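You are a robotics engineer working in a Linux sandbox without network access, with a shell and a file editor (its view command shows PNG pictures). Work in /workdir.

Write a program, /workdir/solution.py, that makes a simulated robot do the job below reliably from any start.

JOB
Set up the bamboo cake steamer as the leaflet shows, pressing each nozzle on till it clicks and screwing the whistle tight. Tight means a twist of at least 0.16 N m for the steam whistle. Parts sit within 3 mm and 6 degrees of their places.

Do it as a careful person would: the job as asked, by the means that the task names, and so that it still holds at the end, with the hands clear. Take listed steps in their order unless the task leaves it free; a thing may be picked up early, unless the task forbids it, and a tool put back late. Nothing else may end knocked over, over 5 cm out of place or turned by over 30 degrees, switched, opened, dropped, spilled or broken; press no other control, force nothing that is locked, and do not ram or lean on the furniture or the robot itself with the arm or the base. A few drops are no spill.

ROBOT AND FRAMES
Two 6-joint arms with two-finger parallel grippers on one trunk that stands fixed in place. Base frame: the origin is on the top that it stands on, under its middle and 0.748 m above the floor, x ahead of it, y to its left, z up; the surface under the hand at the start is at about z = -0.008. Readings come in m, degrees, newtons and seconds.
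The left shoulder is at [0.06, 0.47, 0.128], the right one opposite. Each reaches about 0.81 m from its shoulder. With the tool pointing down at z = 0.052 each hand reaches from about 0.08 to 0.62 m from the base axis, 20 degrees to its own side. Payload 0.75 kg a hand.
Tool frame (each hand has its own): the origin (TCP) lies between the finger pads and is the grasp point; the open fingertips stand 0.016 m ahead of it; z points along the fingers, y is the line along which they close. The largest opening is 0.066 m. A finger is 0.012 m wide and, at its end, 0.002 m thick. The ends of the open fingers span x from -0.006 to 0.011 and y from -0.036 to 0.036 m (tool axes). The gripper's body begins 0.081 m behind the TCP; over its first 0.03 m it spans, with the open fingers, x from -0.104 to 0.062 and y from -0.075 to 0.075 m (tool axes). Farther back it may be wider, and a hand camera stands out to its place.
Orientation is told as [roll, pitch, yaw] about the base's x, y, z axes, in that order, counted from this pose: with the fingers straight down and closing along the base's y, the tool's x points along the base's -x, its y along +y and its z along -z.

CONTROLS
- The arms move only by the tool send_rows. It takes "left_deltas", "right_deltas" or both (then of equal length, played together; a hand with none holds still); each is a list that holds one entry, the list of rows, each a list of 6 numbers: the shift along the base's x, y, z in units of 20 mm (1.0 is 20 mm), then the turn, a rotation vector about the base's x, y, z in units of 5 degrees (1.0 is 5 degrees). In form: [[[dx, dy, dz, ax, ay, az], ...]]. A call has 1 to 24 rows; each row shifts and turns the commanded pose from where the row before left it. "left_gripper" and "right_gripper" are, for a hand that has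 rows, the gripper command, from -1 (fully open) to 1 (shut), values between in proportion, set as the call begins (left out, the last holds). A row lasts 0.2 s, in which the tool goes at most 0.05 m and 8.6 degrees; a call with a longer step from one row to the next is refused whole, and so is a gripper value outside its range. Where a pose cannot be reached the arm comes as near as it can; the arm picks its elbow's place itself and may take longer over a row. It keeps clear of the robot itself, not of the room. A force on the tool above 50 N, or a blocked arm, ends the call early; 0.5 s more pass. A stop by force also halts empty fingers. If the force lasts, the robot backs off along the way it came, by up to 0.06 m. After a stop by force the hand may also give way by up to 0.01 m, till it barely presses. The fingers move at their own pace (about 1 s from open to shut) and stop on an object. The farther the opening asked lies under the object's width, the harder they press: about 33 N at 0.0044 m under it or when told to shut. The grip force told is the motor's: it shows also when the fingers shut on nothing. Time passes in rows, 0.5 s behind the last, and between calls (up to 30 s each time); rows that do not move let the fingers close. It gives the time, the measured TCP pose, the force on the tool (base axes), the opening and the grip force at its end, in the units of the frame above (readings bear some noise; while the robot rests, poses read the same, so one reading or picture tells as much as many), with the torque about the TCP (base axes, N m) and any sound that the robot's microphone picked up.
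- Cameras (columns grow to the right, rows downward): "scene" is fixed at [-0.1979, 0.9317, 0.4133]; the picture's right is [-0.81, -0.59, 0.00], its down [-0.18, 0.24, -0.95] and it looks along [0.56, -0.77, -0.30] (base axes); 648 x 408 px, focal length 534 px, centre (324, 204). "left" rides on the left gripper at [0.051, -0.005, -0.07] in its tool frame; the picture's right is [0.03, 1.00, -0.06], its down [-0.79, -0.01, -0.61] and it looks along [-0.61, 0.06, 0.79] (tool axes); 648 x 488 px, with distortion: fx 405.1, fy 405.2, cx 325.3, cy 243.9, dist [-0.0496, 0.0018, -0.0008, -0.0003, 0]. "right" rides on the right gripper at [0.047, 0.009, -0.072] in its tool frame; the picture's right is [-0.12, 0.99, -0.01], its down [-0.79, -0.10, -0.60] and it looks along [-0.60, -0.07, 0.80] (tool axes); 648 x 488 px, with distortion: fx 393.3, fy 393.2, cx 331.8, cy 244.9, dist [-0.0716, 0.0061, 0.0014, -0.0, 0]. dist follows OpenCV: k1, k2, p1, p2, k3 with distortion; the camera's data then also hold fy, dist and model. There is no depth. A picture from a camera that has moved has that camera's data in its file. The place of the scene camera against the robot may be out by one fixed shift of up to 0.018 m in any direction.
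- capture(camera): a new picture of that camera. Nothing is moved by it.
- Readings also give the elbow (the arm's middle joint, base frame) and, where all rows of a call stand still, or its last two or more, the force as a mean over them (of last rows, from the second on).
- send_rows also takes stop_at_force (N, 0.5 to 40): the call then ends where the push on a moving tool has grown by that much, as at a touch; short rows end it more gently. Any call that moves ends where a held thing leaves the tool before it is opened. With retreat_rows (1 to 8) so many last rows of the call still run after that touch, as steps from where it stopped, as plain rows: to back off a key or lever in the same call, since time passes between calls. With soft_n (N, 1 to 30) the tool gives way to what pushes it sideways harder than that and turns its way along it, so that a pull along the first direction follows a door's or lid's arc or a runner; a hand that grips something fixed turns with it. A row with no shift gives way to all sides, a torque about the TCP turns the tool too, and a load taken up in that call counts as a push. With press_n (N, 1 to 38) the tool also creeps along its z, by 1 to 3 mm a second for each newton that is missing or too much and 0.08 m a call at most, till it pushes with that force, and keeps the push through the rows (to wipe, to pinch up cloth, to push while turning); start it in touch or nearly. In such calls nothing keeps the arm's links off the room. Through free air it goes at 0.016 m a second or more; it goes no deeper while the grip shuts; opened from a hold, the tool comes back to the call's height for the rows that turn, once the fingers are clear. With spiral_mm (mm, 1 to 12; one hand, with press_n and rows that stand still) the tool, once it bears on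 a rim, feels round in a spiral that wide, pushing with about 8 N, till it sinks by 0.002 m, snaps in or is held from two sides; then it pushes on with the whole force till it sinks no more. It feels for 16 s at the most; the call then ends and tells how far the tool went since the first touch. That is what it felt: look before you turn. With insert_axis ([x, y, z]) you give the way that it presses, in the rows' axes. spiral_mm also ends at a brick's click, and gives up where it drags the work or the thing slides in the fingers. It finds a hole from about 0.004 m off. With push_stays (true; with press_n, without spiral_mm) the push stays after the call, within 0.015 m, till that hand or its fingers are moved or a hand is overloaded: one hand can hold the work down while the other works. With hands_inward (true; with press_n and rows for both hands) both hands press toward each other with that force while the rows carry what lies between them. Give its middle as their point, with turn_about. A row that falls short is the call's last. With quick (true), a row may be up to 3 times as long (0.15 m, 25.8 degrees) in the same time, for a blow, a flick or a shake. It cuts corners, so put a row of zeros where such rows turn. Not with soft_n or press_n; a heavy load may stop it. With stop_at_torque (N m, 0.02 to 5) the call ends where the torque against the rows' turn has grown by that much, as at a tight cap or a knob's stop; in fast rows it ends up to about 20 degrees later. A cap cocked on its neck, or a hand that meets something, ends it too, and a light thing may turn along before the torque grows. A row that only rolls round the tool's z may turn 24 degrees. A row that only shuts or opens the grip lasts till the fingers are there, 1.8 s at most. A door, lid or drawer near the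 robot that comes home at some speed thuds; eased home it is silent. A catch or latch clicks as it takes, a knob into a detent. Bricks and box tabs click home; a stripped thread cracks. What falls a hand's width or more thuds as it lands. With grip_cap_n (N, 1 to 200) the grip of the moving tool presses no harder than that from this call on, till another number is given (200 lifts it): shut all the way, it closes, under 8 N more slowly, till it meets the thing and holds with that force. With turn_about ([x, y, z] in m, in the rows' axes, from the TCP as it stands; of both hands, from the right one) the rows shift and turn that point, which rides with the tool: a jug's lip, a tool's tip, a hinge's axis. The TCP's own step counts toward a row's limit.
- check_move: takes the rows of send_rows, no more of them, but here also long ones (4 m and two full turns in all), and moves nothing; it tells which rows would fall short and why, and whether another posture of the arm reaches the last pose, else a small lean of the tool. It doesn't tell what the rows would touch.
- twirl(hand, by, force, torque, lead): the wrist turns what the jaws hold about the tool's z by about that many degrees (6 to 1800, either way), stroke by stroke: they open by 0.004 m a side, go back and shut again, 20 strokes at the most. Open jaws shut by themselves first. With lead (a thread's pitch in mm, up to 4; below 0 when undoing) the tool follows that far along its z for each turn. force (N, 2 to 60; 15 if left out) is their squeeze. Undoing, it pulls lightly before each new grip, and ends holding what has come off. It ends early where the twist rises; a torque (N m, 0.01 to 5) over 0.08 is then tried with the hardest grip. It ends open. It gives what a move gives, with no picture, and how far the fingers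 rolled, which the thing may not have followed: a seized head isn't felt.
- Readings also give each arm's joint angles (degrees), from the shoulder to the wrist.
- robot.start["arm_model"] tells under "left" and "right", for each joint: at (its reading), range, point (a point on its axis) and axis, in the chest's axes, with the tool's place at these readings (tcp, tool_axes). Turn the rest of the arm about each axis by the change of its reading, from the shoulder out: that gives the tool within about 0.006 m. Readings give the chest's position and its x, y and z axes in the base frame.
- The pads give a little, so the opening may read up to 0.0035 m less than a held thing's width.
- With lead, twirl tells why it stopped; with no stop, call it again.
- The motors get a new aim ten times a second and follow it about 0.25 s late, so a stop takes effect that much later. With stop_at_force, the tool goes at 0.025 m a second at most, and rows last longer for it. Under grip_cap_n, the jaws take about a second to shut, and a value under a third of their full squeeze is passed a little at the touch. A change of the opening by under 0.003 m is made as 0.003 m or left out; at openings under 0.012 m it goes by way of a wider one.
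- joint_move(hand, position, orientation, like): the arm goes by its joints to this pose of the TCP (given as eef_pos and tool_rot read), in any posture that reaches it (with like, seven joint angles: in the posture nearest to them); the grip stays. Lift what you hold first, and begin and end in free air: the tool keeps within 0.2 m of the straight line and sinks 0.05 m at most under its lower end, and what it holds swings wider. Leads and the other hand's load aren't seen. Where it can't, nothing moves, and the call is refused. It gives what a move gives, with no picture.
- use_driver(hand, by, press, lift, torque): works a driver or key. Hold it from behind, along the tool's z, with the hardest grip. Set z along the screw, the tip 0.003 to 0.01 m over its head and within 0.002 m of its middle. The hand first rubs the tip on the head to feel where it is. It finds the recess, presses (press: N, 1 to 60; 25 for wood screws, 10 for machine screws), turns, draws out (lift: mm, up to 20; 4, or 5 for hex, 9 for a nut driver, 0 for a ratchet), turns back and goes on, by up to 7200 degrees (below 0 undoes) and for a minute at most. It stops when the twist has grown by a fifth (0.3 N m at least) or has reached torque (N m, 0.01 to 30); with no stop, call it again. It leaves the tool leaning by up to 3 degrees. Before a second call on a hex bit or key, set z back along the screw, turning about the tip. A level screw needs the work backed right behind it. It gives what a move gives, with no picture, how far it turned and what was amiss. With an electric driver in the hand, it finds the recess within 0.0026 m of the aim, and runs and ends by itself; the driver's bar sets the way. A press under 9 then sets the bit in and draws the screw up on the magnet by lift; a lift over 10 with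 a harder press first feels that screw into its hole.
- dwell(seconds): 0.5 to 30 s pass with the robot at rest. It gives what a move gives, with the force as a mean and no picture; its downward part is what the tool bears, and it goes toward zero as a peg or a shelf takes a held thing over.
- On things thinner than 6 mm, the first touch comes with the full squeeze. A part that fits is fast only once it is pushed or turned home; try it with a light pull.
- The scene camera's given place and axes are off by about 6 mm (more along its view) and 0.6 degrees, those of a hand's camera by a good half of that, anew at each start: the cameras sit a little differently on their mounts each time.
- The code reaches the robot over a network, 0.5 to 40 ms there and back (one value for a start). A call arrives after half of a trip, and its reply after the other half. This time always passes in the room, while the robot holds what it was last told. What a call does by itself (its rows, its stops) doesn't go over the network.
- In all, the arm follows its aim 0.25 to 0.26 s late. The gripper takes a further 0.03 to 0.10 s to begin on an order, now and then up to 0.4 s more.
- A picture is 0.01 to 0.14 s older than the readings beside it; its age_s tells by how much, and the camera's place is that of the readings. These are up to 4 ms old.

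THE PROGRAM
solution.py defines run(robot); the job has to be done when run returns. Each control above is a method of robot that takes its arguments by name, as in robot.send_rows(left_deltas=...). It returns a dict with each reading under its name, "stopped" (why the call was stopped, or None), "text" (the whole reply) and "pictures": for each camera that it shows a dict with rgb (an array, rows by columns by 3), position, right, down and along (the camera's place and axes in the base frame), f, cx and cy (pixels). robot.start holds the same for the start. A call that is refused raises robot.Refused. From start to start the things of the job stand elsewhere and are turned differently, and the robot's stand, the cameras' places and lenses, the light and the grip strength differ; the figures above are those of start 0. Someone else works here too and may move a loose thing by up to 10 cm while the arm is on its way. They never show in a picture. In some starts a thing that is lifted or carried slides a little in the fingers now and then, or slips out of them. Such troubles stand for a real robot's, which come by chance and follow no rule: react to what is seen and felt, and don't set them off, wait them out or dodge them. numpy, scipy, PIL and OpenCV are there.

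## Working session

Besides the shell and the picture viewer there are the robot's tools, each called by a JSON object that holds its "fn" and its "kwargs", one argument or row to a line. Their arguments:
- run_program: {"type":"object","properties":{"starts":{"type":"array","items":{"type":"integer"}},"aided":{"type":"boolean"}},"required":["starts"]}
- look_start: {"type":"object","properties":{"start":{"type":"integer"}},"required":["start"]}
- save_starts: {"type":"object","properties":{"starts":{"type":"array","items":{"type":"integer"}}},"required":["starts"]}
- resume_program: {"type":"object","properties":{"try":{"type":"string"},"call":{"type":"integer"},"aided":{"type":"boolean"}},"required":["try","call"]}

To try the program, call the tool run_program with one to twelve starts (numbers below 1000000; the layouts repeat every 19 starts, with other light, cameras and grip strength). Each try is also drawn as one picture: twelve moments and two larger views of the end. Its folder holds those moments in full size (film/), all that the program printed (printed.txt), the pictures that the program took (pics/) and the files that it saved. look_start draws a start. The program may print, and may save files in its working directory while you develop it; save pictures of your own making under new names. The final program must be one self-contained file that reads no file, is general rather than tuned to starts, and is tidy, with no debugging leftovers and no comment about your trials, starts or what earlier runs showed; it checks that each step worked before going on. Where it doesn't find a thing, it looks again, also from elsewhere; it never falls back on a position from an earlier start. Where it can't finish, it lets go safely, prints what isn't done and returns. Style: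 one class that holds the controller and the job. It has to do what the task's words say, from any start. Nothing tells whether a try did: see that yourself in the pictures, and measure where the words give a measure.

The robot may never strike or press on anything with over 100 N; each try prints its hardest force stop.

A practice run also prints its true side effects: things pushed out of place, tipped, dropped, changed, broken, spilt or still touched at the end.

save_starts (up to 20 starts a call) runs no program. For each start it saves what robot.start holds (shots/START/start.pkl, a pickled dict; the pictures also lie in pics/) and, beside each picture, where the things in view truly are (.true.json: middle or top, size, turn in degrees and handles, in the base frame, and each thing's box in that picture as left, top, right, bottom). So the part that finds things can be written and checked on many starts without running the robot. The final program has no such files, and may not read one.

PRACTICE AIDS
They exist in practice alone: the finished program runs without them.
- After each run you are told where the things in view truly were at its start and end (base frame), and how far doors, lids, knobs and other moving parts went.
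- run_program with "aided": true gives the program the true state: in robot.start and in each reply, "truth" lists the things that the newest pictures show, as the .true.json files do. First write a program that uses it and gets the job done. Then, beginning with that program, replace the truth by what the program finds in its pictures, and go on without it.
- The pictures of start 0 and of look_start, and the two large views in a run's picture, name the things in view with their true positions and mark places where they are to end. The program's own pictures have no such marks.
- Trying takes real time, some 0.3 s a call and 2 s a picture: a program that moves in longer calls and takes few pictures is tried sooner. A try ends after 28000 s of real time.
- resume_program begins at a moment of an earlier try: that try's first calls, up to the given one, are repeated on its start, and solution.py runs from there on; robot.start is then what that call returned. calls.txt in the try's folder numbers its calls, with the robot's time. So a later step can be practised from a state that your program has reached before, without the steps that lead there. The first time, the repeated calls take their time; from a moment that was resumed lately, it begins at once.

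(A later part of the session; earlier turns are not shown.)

```bash
cd /workdir; ls; wc -l src/*.py; cat src/1_geometry.py src/2_shapes.py
```

```text
my
pics
runs
shots
solution.py
src
start0
  161 src/1_geometry.py
  166 src/2_shapes.py
  238 src/3_vision.py
  439 src/4_map.py
  221 src/5_motion.py
   79 src/6_plan.py
  443 src/7_job.py
 1747 total
"""Sets up the bamboo cake steamer with two arms and their hand cameras.

The parts are found by fitting their outlines in the hand cameras' pictures. A Kalman filter keeps
their places together with the errors of the arms' readings. Each part is then fetched (stood up or
passed to the other arm on the way, if need be), fitted and checked, in the leaflet's order.
Lengths are in metres and angles in radians, unless said otherwise; poses are 4 x 4 matrices.
"""
from functools import lru_cache
from itertools import combinations, permutations, product
from types import SimpleNamespace as Record

import cv2
import numpy as np
from numpy.linalg import inv, norm
from scipy.sparse.csgraph import dijkstra
from scipy.spatial.transform import Rotation

MM = 0.001
DEG = np.pi / 180
X, Y, Z = range(3)
UP = np.array([0.0, 0.0, 1.0])

# ---------------------------------------------------------------------------------------- robot

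HANDS = ("left", "right")
SIDE = {"left": 1, "right": -1}
SHOULDER = {hand: np.array([0.06, 0.47 * SIDE[hand], 0.128]) for hand in HANDS}
UPPER_ARM = np.array([0.05955, 0.0, 0.3])
FOREARM = 0.3
WRIST_TO_TCP = 0.1997
JOINT_LOW = np.array([-165, -95, 22, -165, 14, -170]) * DEG
JOINT_HIGH = np.array([165, 66, 165, 165, 121, 170]) * DEG
JOINT_WEIGHT = np.array([0.5, 0.5, 0.35, 0.2, 0.2, 0.1])     # about how far a radian moves the hand
STIFFNESS = np.array([180, 330, 400, 90, 100, 15])           # N m for each radian
FINGERS_DOWN = np.diag([-1.0, 1.0, -1.0])
FINGERTIP = 0.016
FULL_OPENING = 0.066
PAD = np.array([3, 0, 11]) * MM         # where parts are gripped, in the tool frame
# Balls (x, y, z, radius; mm, tool frame) that wrap one finger, counted from its pad, and the hand's body.
FINGER_BALLS = np.array([[0, 0.7, 14, 2], [7, 0.7, 14, 2], [3.4, 2.5, 8, 4], [3.5, 4.5, -1, 6.5],
                         [3.5, 7, -13, 10], [4, 10, -28, 13], [4.5, 14, -46, 18], [4.5, 18, -68, 24]]) * MM
BODY_BALLS = np.array([[0, -56, -95, 24], [0, 56, -95, 24], [0, -25, -100, 30], [0, 25, -100, 30],
                       [50, 0, -76, 19], [42, 0, -105, 24], [-45, 0, -120, 30], [-82, -14, -120, 27],
                       [-82, 14, -120, 27], [0, 0, -145, 45], [0, 0, -200, 45]]) * MM
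MAST = np.array([[0, 0, 0], [0, 0, 0.08], [-0.165, 0, 0.56], [-0.165, 0, 1.0]])

# ------------------------------------------------------------------------------------- geometry
# Most of these functions take whole arrays of angles, points or poses as well as single ones.


def unit(vectors):
    return vectors / (norm(vectors, axis=-1, keepdims=True) + 1e-12)


def about(axis, angle):
    i, j = (axis + 1) % 3, (axis + 2) % 3
    matrix = np.zeros(np.shape(angle) + (3, 3))
    matrix[..., axis, axis] = 1
    matrix[..., i, i] = matrix[..., j, j] = np.cos(angle)
    matrix[..., j, i], matrix[..., i, j] = np.sin(angle), -np.sin(angle)
    return matrix


def frame(place=(0, 0, 0), axes=np.eye(3)):
    pose = np.zeros(np.broadcast_shapes(np.shape(place)[:-1], axes.shape[:-2]) + (4, 4))
    pose[..., :3, :3], pose[..., :3, 3], pose[..., 3, 3] = axes, place, 1
    return pose


def carry(pose, points):
    """Points given in the pose's own frame, told in the frame that the pose is given in."""
    return points @ np.swapaxes(pose[..., :3, :3], -1, -2) + pose[..., None, :3, 3]


def shifted(pose, shift):
    return frame(pose[..., :3, 3] + shift, pose[..., :3, :3])


def nudged(pose, twist):
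    """The pose shifted by twist[:3] and turned about its own origin by twist[3:]."""
    return frame(pose[:3, 3] + twist[..., :3], Rotation.from_rotvec(twist[..., 3:]).as_matrix() @ pose[:3, :3])


def twist_between(start, end):
    turn = Rotation.from_matrix(end[..., :3, :3] @ np.swapaxes(start[..., :3, :3], -1, -2)).as_rotvec()
    return np.concatenate([end[..., :3, 3] - start[..., :3, 3], turn], -1)


def brought_to(pose, place):
    """The pose of a round part moved to a place, with the least turn that lines up its axis."""
    return frame(place[:3, 3], Rotation.align_vectors(place[:3, 2], pose[:3, 2])[0].as_matrix() @ pose[:3, :3])


def heading(vector):
    return np.arctan2(vector[..., 1], vector[..., 0])


def pointing(azimuth, tilt):
    """Tool axes with the fingers closing level and raised from straight down toward the azimuth."""
    return about(Z, azimuth) @ about(Y, -tilt) @ FINGERS_DOWN


def slopes(function, at):
    """The value and the Jacobian of a function that takes many arguments at once."""
    values = function(at + 1e-6 * np.eye(len(at) + 1, len(at)))
    return values[-1], (values[:-1] - values[-1]).T / 1e-6


def outside(excess):
    """Signed distance to a box or cylinder, from how far a point exceeds each of its bounds."""
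    return norm(np.maximum(excess, 0), axis=-1) + np.minimum(np.max(excess, axis=-1), 0)


def from_cylinder(points, radius, half_height):
    return outside(np.stack([np.hypot(points[..., 0], points[..., 1]) - radius, abs(points[..., 2]) - half_height], -1))


def from_rod(points, start, end):
    share = np.clip((points - start) @ (end - start) / np.sum((end - start) ** 2), 0, 1)
    return norm(points - start - share[..., None] * (end - start), axis=-1)


def elbow_of(hand, joints):
    return SHOULDER[hand] + about(Z, joints[..., 0]) @ about(Y, joints[..., 1]) @ UPPER_ARM


def forward(hand, joints):
    waist, shoulder, elbow, twist, bend, roll = np.moveaxis(joints, -1, 0)
    forearm = about(Z, waist) @ about(Y, shoulder + elbow - np.pi / 2)
    axes = forearm @ about(X, twist) @ about(Y, bend) @ about(X, roll) @ about(Y, np.pi / 2)
    return frame(elbow_of(hand, joints) + FOREARM * forearm[..., 0] + WRIST_TO_TCP * axes[..., 2], axes)


def inverse(hand, pose):
    """Joint angles for a tool pose, elbow up; out of reach, those of the straight arm."""
    wrist = pose[..., :3, 3] - WRIST_TO_TCP * pose[..., :3, 2] - SHOULDER[hand]
    upper, crank = norm(UPPER_ARM), np.arctan2(UPPER_ARM[0], UPPER_ARM[2])
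    bend = np.arccos(np.clip((np.sum(wrist ** 2, -1) - upper ** 2 - FOREARM ** 2) / (2 * upper * FOREARM), -1, 1))
    lean = (np.arccos(unit(wrist)[..., 2]) - np.arctan2(FOREARM * np.sin(bend), upper + FOREARM * np.cos(bend)))
    rest = about(Y, np.pi / 2 - lean - bend) @ about(Z, -heading(wrist)) @ pose[..., :3, :3] @ about(Y, -np.pi / 2)
    return np.stack([heading(wrist), lean - crank, bend + crank, np.arctan2(rest[..., 1, 0], -rest[..., 2, 0]),
                     np.arccos(np.clip(rest[..., 0, 0], -1, 1)), np.arctan2(rest[..., 0, 1], rest[..., 0, 2])], -1)


def joint_room(joints):
    """How far the joints are from the nearest of their limits."""
    return np.minimum(joints - JOINT_LOW, JOINT_HIGH - joints).min(-1)


def levers(hand, joints):
    """How far the pads move along x, y and z for a radian of each joint."""
    return slopes(lambda angles: carry(forward(hand, angles), PAD)[:, 0], joints)[1]


def friction(hand, joints):
    """By how much each joint's command must lead it: against gravity, and to either side of that."""
    reach = norm(forward(hand, joints)[:2, 3] - SHOULDER[hand][:2])
    return (np.array([0, 0.15 - 3 * reach, -0.27, 0, -0.08, 0]) * DEG,
            np.array([0.11, 0.3 + 1.5 * reach, 0.32, 0.08, 0.2, 0.14]) * DEG)


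# --------------------------------------------------------------------------------------- shapes
# Nominal sizes; the factor by which the whole set differs from them is measured at each start.

BOILER = np.array([165, 57, 71.5]) * MM             # half length, half width, height
STATIONS = np.array([-120.1, -55.8, 8.6, 72.9, 132.4]) * MM    # four stubs and the stud
STUD = 4
LEAFLET_RIDGE = (0.345, 0.61)                       # behind and above its front edge, in widths
COLOURS = ("table", "brass", "wood", "steel", "red")

# Round parts by their half section: radius and height (mm) of each corner, whether that corner
# shows as an edge, and the colour of the face that follows it. The knob is the strainer's flat top.
SECTIONS = {
    "whistle": [(4.9, 0, 1, ""), (13.1, 0, 1, "brass"), (13.35, 15.45, 1, ""), (7.55, 19.35, 1, "brass"),
                (7.55, 29.05, 1, ""), (2.7, 29.1, 0, ""), (2.7, 32.7, 0, ""), (9.05, 32.8, 1, "brass"),
                (9.15, 52, 0, "brass"), (7.6, 56.2, 0, "brass"), (4.3, 59.4, 0, "brass"), (0, 60.5, 0, ""),
                (0, 14, 0, ""), (3.7, 14, 0, ""), (3.7, 1.2, 1, "")],
    "nozzle": [(6.2, 0, 1, "brass"), (22, 0, 1, ""), (22, 11.55, 1, "brass"), (14.5, 11.55, 1, ""),
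               (14.5, 21, 1, "brass"), (12.6, 23.1, 1, "brass"), (6.1, 23.1, 1, "")],
    "tube": [(16.3, 0, 1, "wood"), (19.7, 0, 1, "wood"), (19.7, 31.5, 1, ""), (19.7, 35.7, 1, "wood"),
             (19.7, 67.2, 1, "wood"), (16.3, 67.2, 0, ""), (15.25, 66, 1, ""), (15.25, 1.2, 1, "")],
    "strainer": [(0, 0, 0, "steel"), (12.5, 0, 0, ""), (14.2, 1.7, 1, ""), (14.2, 8.9, 1, "steel"),
                 (12.9, 10.3, 0, "steel"), (2.8, 10.3, 0, ""), (2.8, 33, 0, ""), (5.1, 34.9, 1, ""),
                 (5.1, 41.5, 1, "steel"), (3.8, 42.6, 0, "steel"), (0, 42.6, 0, "")],
    "lid": [(0, 0, 0, "steel"), (9.2, 0, 1, ""), (14.1, 4, 0, ""), (14.1, 7, 0, "steel"),
            (20.65, 7.3, 1, ""), (20.65, 9.2, 1, "steel"), (6.3, 11.6, 1, "red"), (7.45, 16.4, 0, "red"),
            (7.5, 25.7, 1, "red"), (5.7, 27.8, 1, "red"), (0, 27.8, 0, "")],
    "knob": [(0, 0, 0, ""), (3.9, 0.5, 1, "steel"), (0, 0.5, 0, "")],
    "stub": [(2.3, 0, 0, ""), (5.3, 0, 1, "brass"), (5.3, 9.8, 1, "brass"), (3.3, 12, 0, "brass"),
             (2.3, 12, 1, "")],
    "stud": [(0, 0, 0, ""), (3.6, 0, 1, "brass"), (3.6, 11.7, 0, "brass"), (2.8, 12.5, 1, "brass"),
             (0, 12.5, 0, "")],
}
RADIUS = {kind: max(corner[0] for corner in section) * MM for kind, section in SECTIONS.items()}
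HEIGHT = {kind: max(corner[1] for corner in section) * MM for kind, section in SECTIONS.items()}
MATERIAL = {"whistle": "brass", "nozzle": "brass", "tube": "wood", "strainer": "steel", "lid": "steel",
            "knob": "steel", "stub": "brass", "stud": "brass"}
# Height of each part's lower end over the boiler's top, once it is in place.
SEAT = {"stub": 0, "stud": 4.3 * MM, "whistle": 5.6 * MM, "nozzle": 0, "tube": 11.55 * MM, "strainer": 23.1 * MM,
        "knob": 65.5 * MM, "lid": 71.6 * MM}


def seat_of(kind, station):
    """Where a part's middle belongs, from the middle of the boiler's top."""
    return np.array([STATIONS[station], 0, SEAT[kind] + HEIGHT[kind] / 2])


def corners_of(kind):
    """The half section in metres, about the part's middle."""
    return np.array([corner[:2] for corner in SECTIONS[kind]]) * MM - [0, HEIGHT[kind] / 2]


def resting_height(kind, lean):
    """Height of a part's middle over what it rests on, with its axis leaning by that much."""
    return np.max(corners_of(kind) @ [np.sin(lean), -np.cos(lean)])


def in_material(kind, points):
    section = np.zeros((400, 140), np.uint8)
    cv2.fillPoly(section, [np.round(corners_of(kind) * 4000 + [0, 200]).astype(np.int32)], 1)
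    section = cv2.erode(section, np.ones((3, 3), np.uint8))
    rows = np.clip(np.round(points[..., 2] * 4000 + 200), 0, 399).astype(int)
    columns = np.minimum(np.round(norm(points[..., :2], axis=-1) * 4000), 139).astype(int)
    return section[rows, columns] > 0


def revolved(corner, angles):
    return np.stack([corner[0] * np.cos(angles), corner[0] * np.sin(angles), corner[1] + 0 * angles], -1)


@lru_cache(maxsize=None)
def skin_of(kind):
    return np.concatenate([revolved(corner, np.arange(24) * 15 * DEG) for corner in corners_of(kind)])


def straight(start, end, count):
    """Points along a straight edge, with their tangents."""
    start, end = np.array(start, float), np.array(end, float)
    points = start + (np.arange(count)[:, None] + 0.5) / max(count, 1) * (end - start)
    return points, np.tile(unit(end - start), (count, 1))


def joined(pieces):
    return [np.concatenate(column) for column in zip(*pieces)]


@lru_cache(maxsize=None)
def appearance(kind, elevation, distance):
    """How a round part looks from its +x side (degrees, metres): its edges, and spots of known colour.

    The spots come in groups, one for each colour; the last group lies just outside the outline.
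    """
    towards = about(Y, -elevation * DEG)
    eye = towards[:, 0] * distance
    corners = corners_of(kind)
    step = min(max(distance / 70, 1.5 * MM), RADIUS[kind] / 2.5)

    def in_sight(points):
        rays = points[:, None] + unit(eye - points)[:, None] * np.geomspace(MM, 80 * MM, 50)[:, None]
        return ~in_material(kind, rays).any(1)

    edges, faces = [], {}
    normals = unit(np.roll(corners, -1, 0) - corners)[:, ::-1] * [1, -1]
    for number, (_, _, sharp, colour) in enumerate(SECTIONS[kind]):
        corner, after, normal = corners[number], corners[(number + 1) % len(corners)], normals[number]
        if corner[0] > 0:
            angles = np.linspace(0, 2 * np.pi, max(8, int(2 * np.pi * corner[0] / step)), endpoint=False)
            front, next_front = (np.sum(revolved(side, angles) * (eye - revolved(corner, angles)), 1) > 0
                                 for side in (normals[number - 1], normal))
            angles = angles[(front != next_front) | (front & bool(sharp))]
            edges.append((revolved(corner, angles), revolved((1, 0), angles + np.pi / 2)))
        grazing = normal @ (corner - [0, eye[2]])
        if normal[0] * eye[0] > abs(grazing) and corner[0] + after[0] > 0:
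            count = int(norm(after - corner) * np.cos(elevation * DEG) / step + 0.6)
            for angle in np.arccos(grazing / (normal[0] * eye[0])) * np.array([-1, 1]):
                edges.append(straight(revolved(corner, angle), revolved(after, angle), count))
        if colour:
            count = np.arange(int(np.pi * (corner[0] + after[0]) * norm(after - corner) / (2.5 * MM) ** 2) + 4)
            spots = revolved((corner + np.outer(0.2 + 0.6 * count / len(count), after - corner)).T, count * 2.4)
            facing = revolved(normal, count * 2.4) @ towards[:, 0] > 0.1 + 0.9 * (count * 0.755 % 1)
            faces.setdefault(colour, []).extend(spots[facing & in_sight(spots)])
    points, tangents = joined(edges)
    seen = in_sight(points)
    around = revolved((1, 0), np.arange(12) * 30 * DEG)[:, :2] @ towards[:, 1:].T
    skin = skin_of(kind)
    groups = [(colour, np.array(spots[::len(spots) // 12 + 1])) for colour, spots in faces.items() if len(spots) > 3]
    groups.append((MATERIAL[kind], skin[np.argmax(around @ skin.T, 1)] + 4 * MM * around))
    return Record(points=points[seen], tangents=tangents[seen], groups=groups)


def rounded_distance(distance):
    return 1.3 ** round(np.log(distance) / np.log(1.3))


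def round_edges(kind, eye):
    """Edge points and tangents of a round part for an eye, all in the part's frame."""
    elevation = 2 * round(np.arcsin(eye[2] / norm(eye)) / DEG / 2)
    look, turn = appearance(kind, elevation, rounded_distance(norm(eye))), about(Z, heading(eye))
    return look.points @ turn.T, look.tangents @ turn.T


def boiler_edges(stacks, eye):
    """The rim of the boiler's top and the outermost thing at each station."""
    corners = BOILER * [[1, 1, 0], [1, -1, 0], [-1, -1, 0], [-1, 1, 0]]
    spacing = max(eye[2] / 60, 2 * MM)
    edges = [straight(a, b, int(norm(b - a) / spacing)) for a, b in zip(corners, np.roll(corners, 1, 0))]
    if "whistle" not in stacks[STUD]:
        hexagon = revolved((8.7 * MM, SEAT["stud"]), np.arange(30, 360, 60) * DEG) + [STATIONS[STUD], 0, 0]
        edges += [straight(a, b, 3) for a, b in zip(hexagon, np.roll(hexagon, 1, 0))]
    for station, stack in enumerate(stacks):
        kind = "tube" if stack[-1] == "strainer" else stack[-1]
        points, tangents = round_edges(kind, eye - seat_of(kind, station))
        edges.append((points + seat_of(kind, station), tangents))
    return joined(edges)


def finger_edges(opening, length):
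    """The fingers' ends and so much of their long edges (mm), in the tool frame."""
    edges, y = [], opening / MM / 2
    for mirror in (np.array([1, 1, 1]) * MM, np.array([1, -1, 1]) * MM):
        edges.append(straight(mirror * [7.4, y, 16], mirror * [-0.6, y, 16], 8))
        for tip, way in (([-1.55, y, 16], [-0.166, 0, -1]), ([8.4, y + 1.35, 16], [0.205, 0.426, -1])):
            tip, way = mirror * tip, mirror * way
            edges.append(straight(tip + 2 * way, tip + length * way, 11))
    return joined(edges)
```

```bash
cd /workdir; cat src/3_vision.py
```

```text
# --------------------------------------------------------------------------------------- vision
# Poses in this section are in the camera's frame, with the things at their nominal size.

CONTRAST = np.array([[0.35, 1.2, 0], [0.5, -1.2, 0.9], [0.15, 0, -0.9]], np.float32)


def make_view(picture, **details):
    rgb = cv2.GaussianBlur(np.asarray(picture["rgb"], np.float32), (0, 0), 0.8)
    usable = np.zeros(rgb.shape[:2], np.uint8)
    usable[3:-3, 3:-3] = 1
    return Record(rgb=rgb, usable=usable, focal=np.array([picture["f"], picture.get("fy", picture["f"])]),
                  centre=np.array([picture["cx"], picture["cy"]]),
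                  lens=np.array(picture.get("dist", np.zeros(5)), float), **details)


def project(view, points):
    k1, k2, p1, p2 = view.lens[:4]
    depth = np.maximum(points[..., 2], np.hypot(points[..., 0], points[..., 1]) / 1.7 + 1e-9)
    x, y = points[..., 0] / depth, points[..., 1] / depth
    r2 = x * x + y * y
    gain = 1 + r2 * (k1 + k2 * r2) + 2 * (p2 * x + p1 * y)
    return np.stack([x * gain + p2 * r2, y * gain + p1 * r2], -1) * view.focal + view.centre


def lookup(image, pixels):
    columns = np.clip(pixels[..., 0] + 0.5, 0, image.shape[1] - 1).astype(int)
    return image[np.clip(pixels[..., 1] + 0.5, 0, image.shape[0] - 1).astype(int), columns]


def project_edges(view, points, tangents):
    """Pixels and unit normals of edge points."""
    pixels = project(view, points)
    return pixels, unit(project(view, points + 1e-4 * tangents) - pixels)[..., ::-1] * [1, -1]


def hide_fingers(view, mount):
    corners = np.array([[9.5, -0.7, 16.6], [-2.3, -0.7, 16.6], [-14.2, -0.7, -56], [-20, 45, -60],
                        [24, 45, -56], [24, 32, -56], [9.5, 1.5, 16.6]]) * MM + [0, view.opening / 2, 0]
    for side in (1, -1):
        outline = carry(inv(mount), np.linspace(corners, np.roll(corners, -1, 0), 12, axis=1) * [1, side, 1])
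        cv2.fillPoly(view.usable, [project(view, outline.reshape(-1, 3)).astype(np.int32)], 0)


def hide(view, points):
    """Leaves out of the search what lies behind the convex body that these points span."""
    ahead = points[points[:, 2] > 0.01]
    if len(ahead) > 2:
        cv2.fillConvexPoly(view.usable, cv2.convexHull(project(view, ahead).astype(np.int32)), 0)


def chroma(rgb):
    """Logarithms of red over green and of green over blue."""
    return -np.diff(np.log(rgb + 4), axis=-1)


def learn_palette(views):
    """The chroma that a camera gives to grey things and, counted from that, to the reddish table."""
    rgb = np.concatenate([view.rgb[::4, ::4].reshape(-1, 3) for view in views])
    tones = chroma(rgb[(rgb.max(1) > 55) & (rgb.max(1) < 245)])

    def commonest(choice):
        counts, xs, ys = np.histogram2d(*choice.T, bins=100, range=[[-0.5, 1.5]] * 2)
        i, j = np.unravel_index(cv2.GaussianBlur(counts, (0, 0), 1.5).argmax(), counts.shape)
        return np.array([xs[i], ys[j]], np.float32) + 0.01

    grey = commonest(tones[tones[:, 0] < 0.25])
    return Record(grey=grey, table=commonest(tones[tones[:, 0] > grey[0] + 0.17]) - grey)


def ramp(values, zero, one):
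    return np.clip((values - zero) / (one - zero), 0, 1)


def classify(view, palette):
    """Adds to a view how well each pixel agrees with each of COLOURS."""
    tone = chroma(view.rgb) - palette.grey
    red, yellow = tone[..., 0], tone[..., 1]
    along = tone @ palette.table / (palette.table @ palette.table)
    across = np.abs(tone @ unit(palette.table[::-1] * np.float32([1, -1])))
    lit = ramp(np.maximum(view.rgb[..., 0], view.rgb[..., 1]), 25, 50)
    table = ramp(along, 0.5, 0.7) * ramp(along, 1.6, 1.3) * ramp(across, 0.12, 0.06)
    view.colours = {
        "table": table * lit,
        "brass": ramp(yellow - 0.6 * np.abs(red), 0.15, 0.45) * ramp(red, -0.15, -0.03) * (1 - table),
        "wood": ramp(yellow - 0.4 * np.abs(red), 0.0, 0.1) * ramp(yellow, 0.9, 0.6) * (1 - table),
        "steel": ramp(np.hypot(red, yellow), 0.3, 0.15) * lit * (1 - table),
        "red": ramp(red, 0.3, 0.5) * ramp(yellow - red, 0.2, 0.0) * (1 - 0.6 * table),
    }


def edge_field(view, blur):
    """For each pixel the doubled angle of the edge there, as a vector no longer than 1."""
    smooth = np.log(cv2.GaussianBlur(view.rgb, (0, 0), blur) + 18) @ CONTRAST
    gx, gy = (cv2.Sobel(smooth, -1, *order) * np.float32(blur / 8) for order in ((1, 0), (0, 1)))
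    xx, xy, yy = (np.einsum("ijk,ijk->ij", a, b) for a, b in ((gx, gx), (gx, gy), (gy, gy)))
    return np.dstack([xx - yy, 2 * xy]) / (xx + yy + 0.025 ** 2)[..., None]


def edge_agreement(view, points, tangents):
    """How well each set of edge points lies on the picture's edges, and the share of it in sight."""
    pixels, normals = project_edges(view, points, tangents)
    usable, field = lookup(view.usable, pixels), lookup(view.field, pixels)
    x, y = normals[..., 0], normals[..., 1]
    match = field[..., 0] * (x * x - y * y) + field[..., 1] * 2 * x * y
    return (match * usable).sum(-1) / (usable.sum(-1) + 2), usable.mean(-1)


def likeness(view, kind, middles, axes, least_seen=0.2, stands_out=False):
    """How much the picture looks like this part at each of many poses, from 0 to 1.

    A part that stands out has to show its colours, and to differ in them from what is round it.
    """
    towards = -unit(middles)
    sine = np.clip(np.sum(towards * axes, 1), -1, 1)
    side = unit(towards - sine[:, None] * axes)
    bases = np.stack([side, np.cross(axes, side), axes], 1)
    elevations = 4 * np.round(np.arcsin(sine) / DEG / 4).astype(int)
    scores = np.zeros(len(middles))
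    for elevation in np.unique(elevations):
        rows = np.flatnonzero(elevations == elevation)
        look = appearance(kind, elevation, rounded_distance(np.median(norm(middles[rows], axis=1))))
        colour, groups = np.ones(len(rows)), look.groups if stands_out else look.groups[:-1]
        for number, (name, spots) in enumerate(groups, 1):
            pixels = project(view, spots @ bases[rows] + middles[rows, None])
            match, usable = lookup(view.colours[name], pixels), lookup(view.usable, pixels)
            match = 1 - match if number == len(look.groups) else match
            share = ((match * usable).sum(1) + 0.5) / (usable.sum(1) + 1)
            kept = share > 0.3 * stands_out
            rows, colour = rows[kept], (colour * np.maximum(share, 0.2))[kept]
        sparse = slice(None, None, len(look.points) // 70 + 1)
        edges, seen = edge_agreement(view, look.points[sparse] @ bases[rows] + middles[rows, None],
                                     look.tangents[sparse] @ bases[rows])
        scores[rows] = edges * colour ** (1 / max(len(groups), 1)) * (seen >= least_seen)
    return scores


def nearest_edges(view, pixels, normals, reach):
    """Offset to the likeliest edge along each normal, and how far it is to be trusted."""
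    steps = np.arange(-np.ceil(reach) - 1, np.ceil(reach) + 1.1, 0.5)
    line, sideways = pixels[:, None] + steps[:, None] * normals[:, None], normals[:, None, ::-1] * [1, -1]
    lanes = np.array([cv2.remap(view.rgb, (line + lane * sideways).astype(np.float32), None,
                                cv2.INTER_LINEAR, borderMode=cv2.BORDER_REPLICATE) for lane in (-1, 0, 1)])
    lanes = lanes / (lanes.mean((0, 2), keepdims=True) + 18) @ CONTRAST
    profile = lanes.mean(0)
    rise = norm(profile[:, 2:] - profile[:, :-2], axis=-1)
    before, here, after = rise[:, :-2], rise[:, 1:-1], rise[:, 2:]
    peak = (here >= before) & (here >= after) & (norm(lanes[0] - lanes[2], axis=-1)[:, 2:-2] < 1.1 * here)
    best = np.argmax(peak * here / (here + 0.06) * np.exp(-(steps[2:-2] / reach) ** 2), 1)
    before, here, after, peak = (values[np.arange(len(best)), best] for values in (before, here, after, peak))
    fine = np.clip(0.25 * (after - before) / np.maximum(2 * here - before - after, 1e-6), -0.3, 0.3)
    return steps[2:-2][best] + fine, peak * lookup(view.usable, pixels) * here ** 2 / (here ** 2 + 0.04 ** 2)


def fit_pose(view, model, pose, freedom, reach):
    """Lays a model's edges on the picture's, searching first as far as reach (pixels).

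    model(eye) gives the edges; the columns of freedom are the twists, each of one standard deviation,
    by which the pose may change. The result's rows are the weighted edge equations for a further twist.
    """
    moved = np.zeros(freedom.shape[1])
    last = max(2.0, 0.6 * MM * view.focal[0] / norm(pose[:3, 3]))
    for reach in np.geomspace(max(reach, last), last, 5):
        points, tangents = model(inv(pose)[:3, 3])
        arms = points @ pose[:3, :3].T
        pixels, normals = project_edges(view, arms + pose[:3, 3], tangents @ pose[:3, :3].T)
        offsets, trust = nearest_edges(view, pixels, normals, reach)
        flow = project(view, arms + pose[:3, 3] + 1e-6 * np.eye(3)[:, None]) - pixels
        by_shift = np.sum(flow * normals, -1).T / 1e-6
        by_twist = np.hstack([by_shift, np.cross(arms, by_shift)])
        slope, step = by_twist @ freedom, np.zeros_like(moved)
        for width in np.maximum(reach * np.array([0.6, 0.4, 0.3, 0.3]), 0.8):
            weights = 2 * trust / (1 + ((offsets - slope @ step) / width) ** 2) ** 2
            step = np.linalg.solve(slope.T * weights @ slope + np.eye(len(step)),
                                   slope.T @ (weights * offsets) - moved)
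        rows = np.c_[by_twist, offsets - slope @ step]
        pose, moved = nudged(pose, freedom @ step), moved + step
    seen = lookup(view.usable, pixels).sum()
    quality = np.sum(trust * np.exp(-(2 * rows[:, 6] / last) ** 2)) / (seen + 2)
    return Record(view=view, pose=pose, quality=quality, seen=seen, rows=rows * np.sqrt(weights)[:, None])


def freedoms(pose, shifts, turns):
    """Twists along (metres) and about (degrees) the axes of a pose, as columns."""
    return np.kron(np.eye(2), pose[:3, :3]) * np.r_[shifts, np.array(turns) * DEG]


def fit_part(view, kind, pose, freedom, stands_out=False):
    reach = 3 * MM * view.focal[0] / norm(pose[:3, 3])
    fit = fit_pose(view, lambda eye: round_edges(kind, eye), pose, freedom, reach)
    score = likeness(view, kind, fit.pose[None, :3, 3], fit.pose[None, :3, 2], stands_out=stands_out)[0]
    fit.kind, fit.merit = kind, max(np.sqrt(fit.quality * max(score, 0)), 0 if stands_out else fit.quality - 0.2)
    return fit


def condensed(fit, depth_doubt, turn_doubt):
    """A fit's equations as six of unit variance, allowing for errors that all its edges share."""
    distance, ray = norm(fit.pose[:3, 3]), unit(fit.pose[:3, 3])
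    shared = np.diag([0.1 * MM + 0.0012 * distance] * 3 + [turn_doubt] * 3)
    shared[:3, :3] += depth_doubt * distance * np.outer(ray, ray)
    system = np.vstack([np.c_[fit.rows[:, :6] @ shared, fit.rows], np.eye(6, 13)])
    return np.linalg.qr(system, mode="r")[6:12, 6:]


def find_mount(view, mount):
    """The camera's pose on the hand, put right by where the picture shows the fingers."""
    tool = inv(mount)
    points, tangents = finger_edges(view.opening, 14)
    view.field = edge_field(view, 2.5)
    shifts = np.array(list(product(np.arange(-9, 9, 0.7), np.arange(-9, 9, 0.7), range(-14, 15, 2)))) * MM
    scores, _ = edge_agreement(view, carry(tool, points) + shifts[:, None], tangents @ tool[:3, :3].T)
    fit = fit_pose(view, lambda eye: finger_edges(view.opening, 28), shifted(tool, shifts[scores.argmax()]),
                   np.eye(6, 3) * 5 * MM, 8)
    return inv(fit.pose)


def twin_misfit(first, second, state):
    """How far apart two entries of the filter are that may be the same thing."""
    return (state[..., first.slot[:2]] - state[..., second.slot[:2]]) / (1.5 * MM)


def jointly_likeliest(pairs, misfits, spread):
    """The best one-to-one choice among pairs, given some misfits for each and their covariance."""
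    def gain(chosen):
        rows = np.arange(len(misfits)).reshape(len(pairs), -1)[list(chosen)].ravel()
        block = spread[np.ix_(rows, rows)]
        surprise = misfits[rows] @ np.linalg.solve(block, misfits[rows]) + np.linalg.slogdet(block)[1]
        return 28 * len(chosen) - surprise

    likely = [i for i in range(len(pairs)) if gain([i]) > -12]
    best, beam = (0, ()), [(0, ())]
    while beam:
        grown = {tuple(sorted(chosen + (i,))) for _, chosen in beam for i in likely
                 if all(pairs[i][0] is not pairs[j][0] and pairs[i][1] is not pairs[j][1] for j in chosen)}
        beam = sorted(((gain(chosen), chosen) for chosen in grown), reverse=True)[:15]
        best = max([best] + beam)
    return [pairs[i] for i in best[1]]
```

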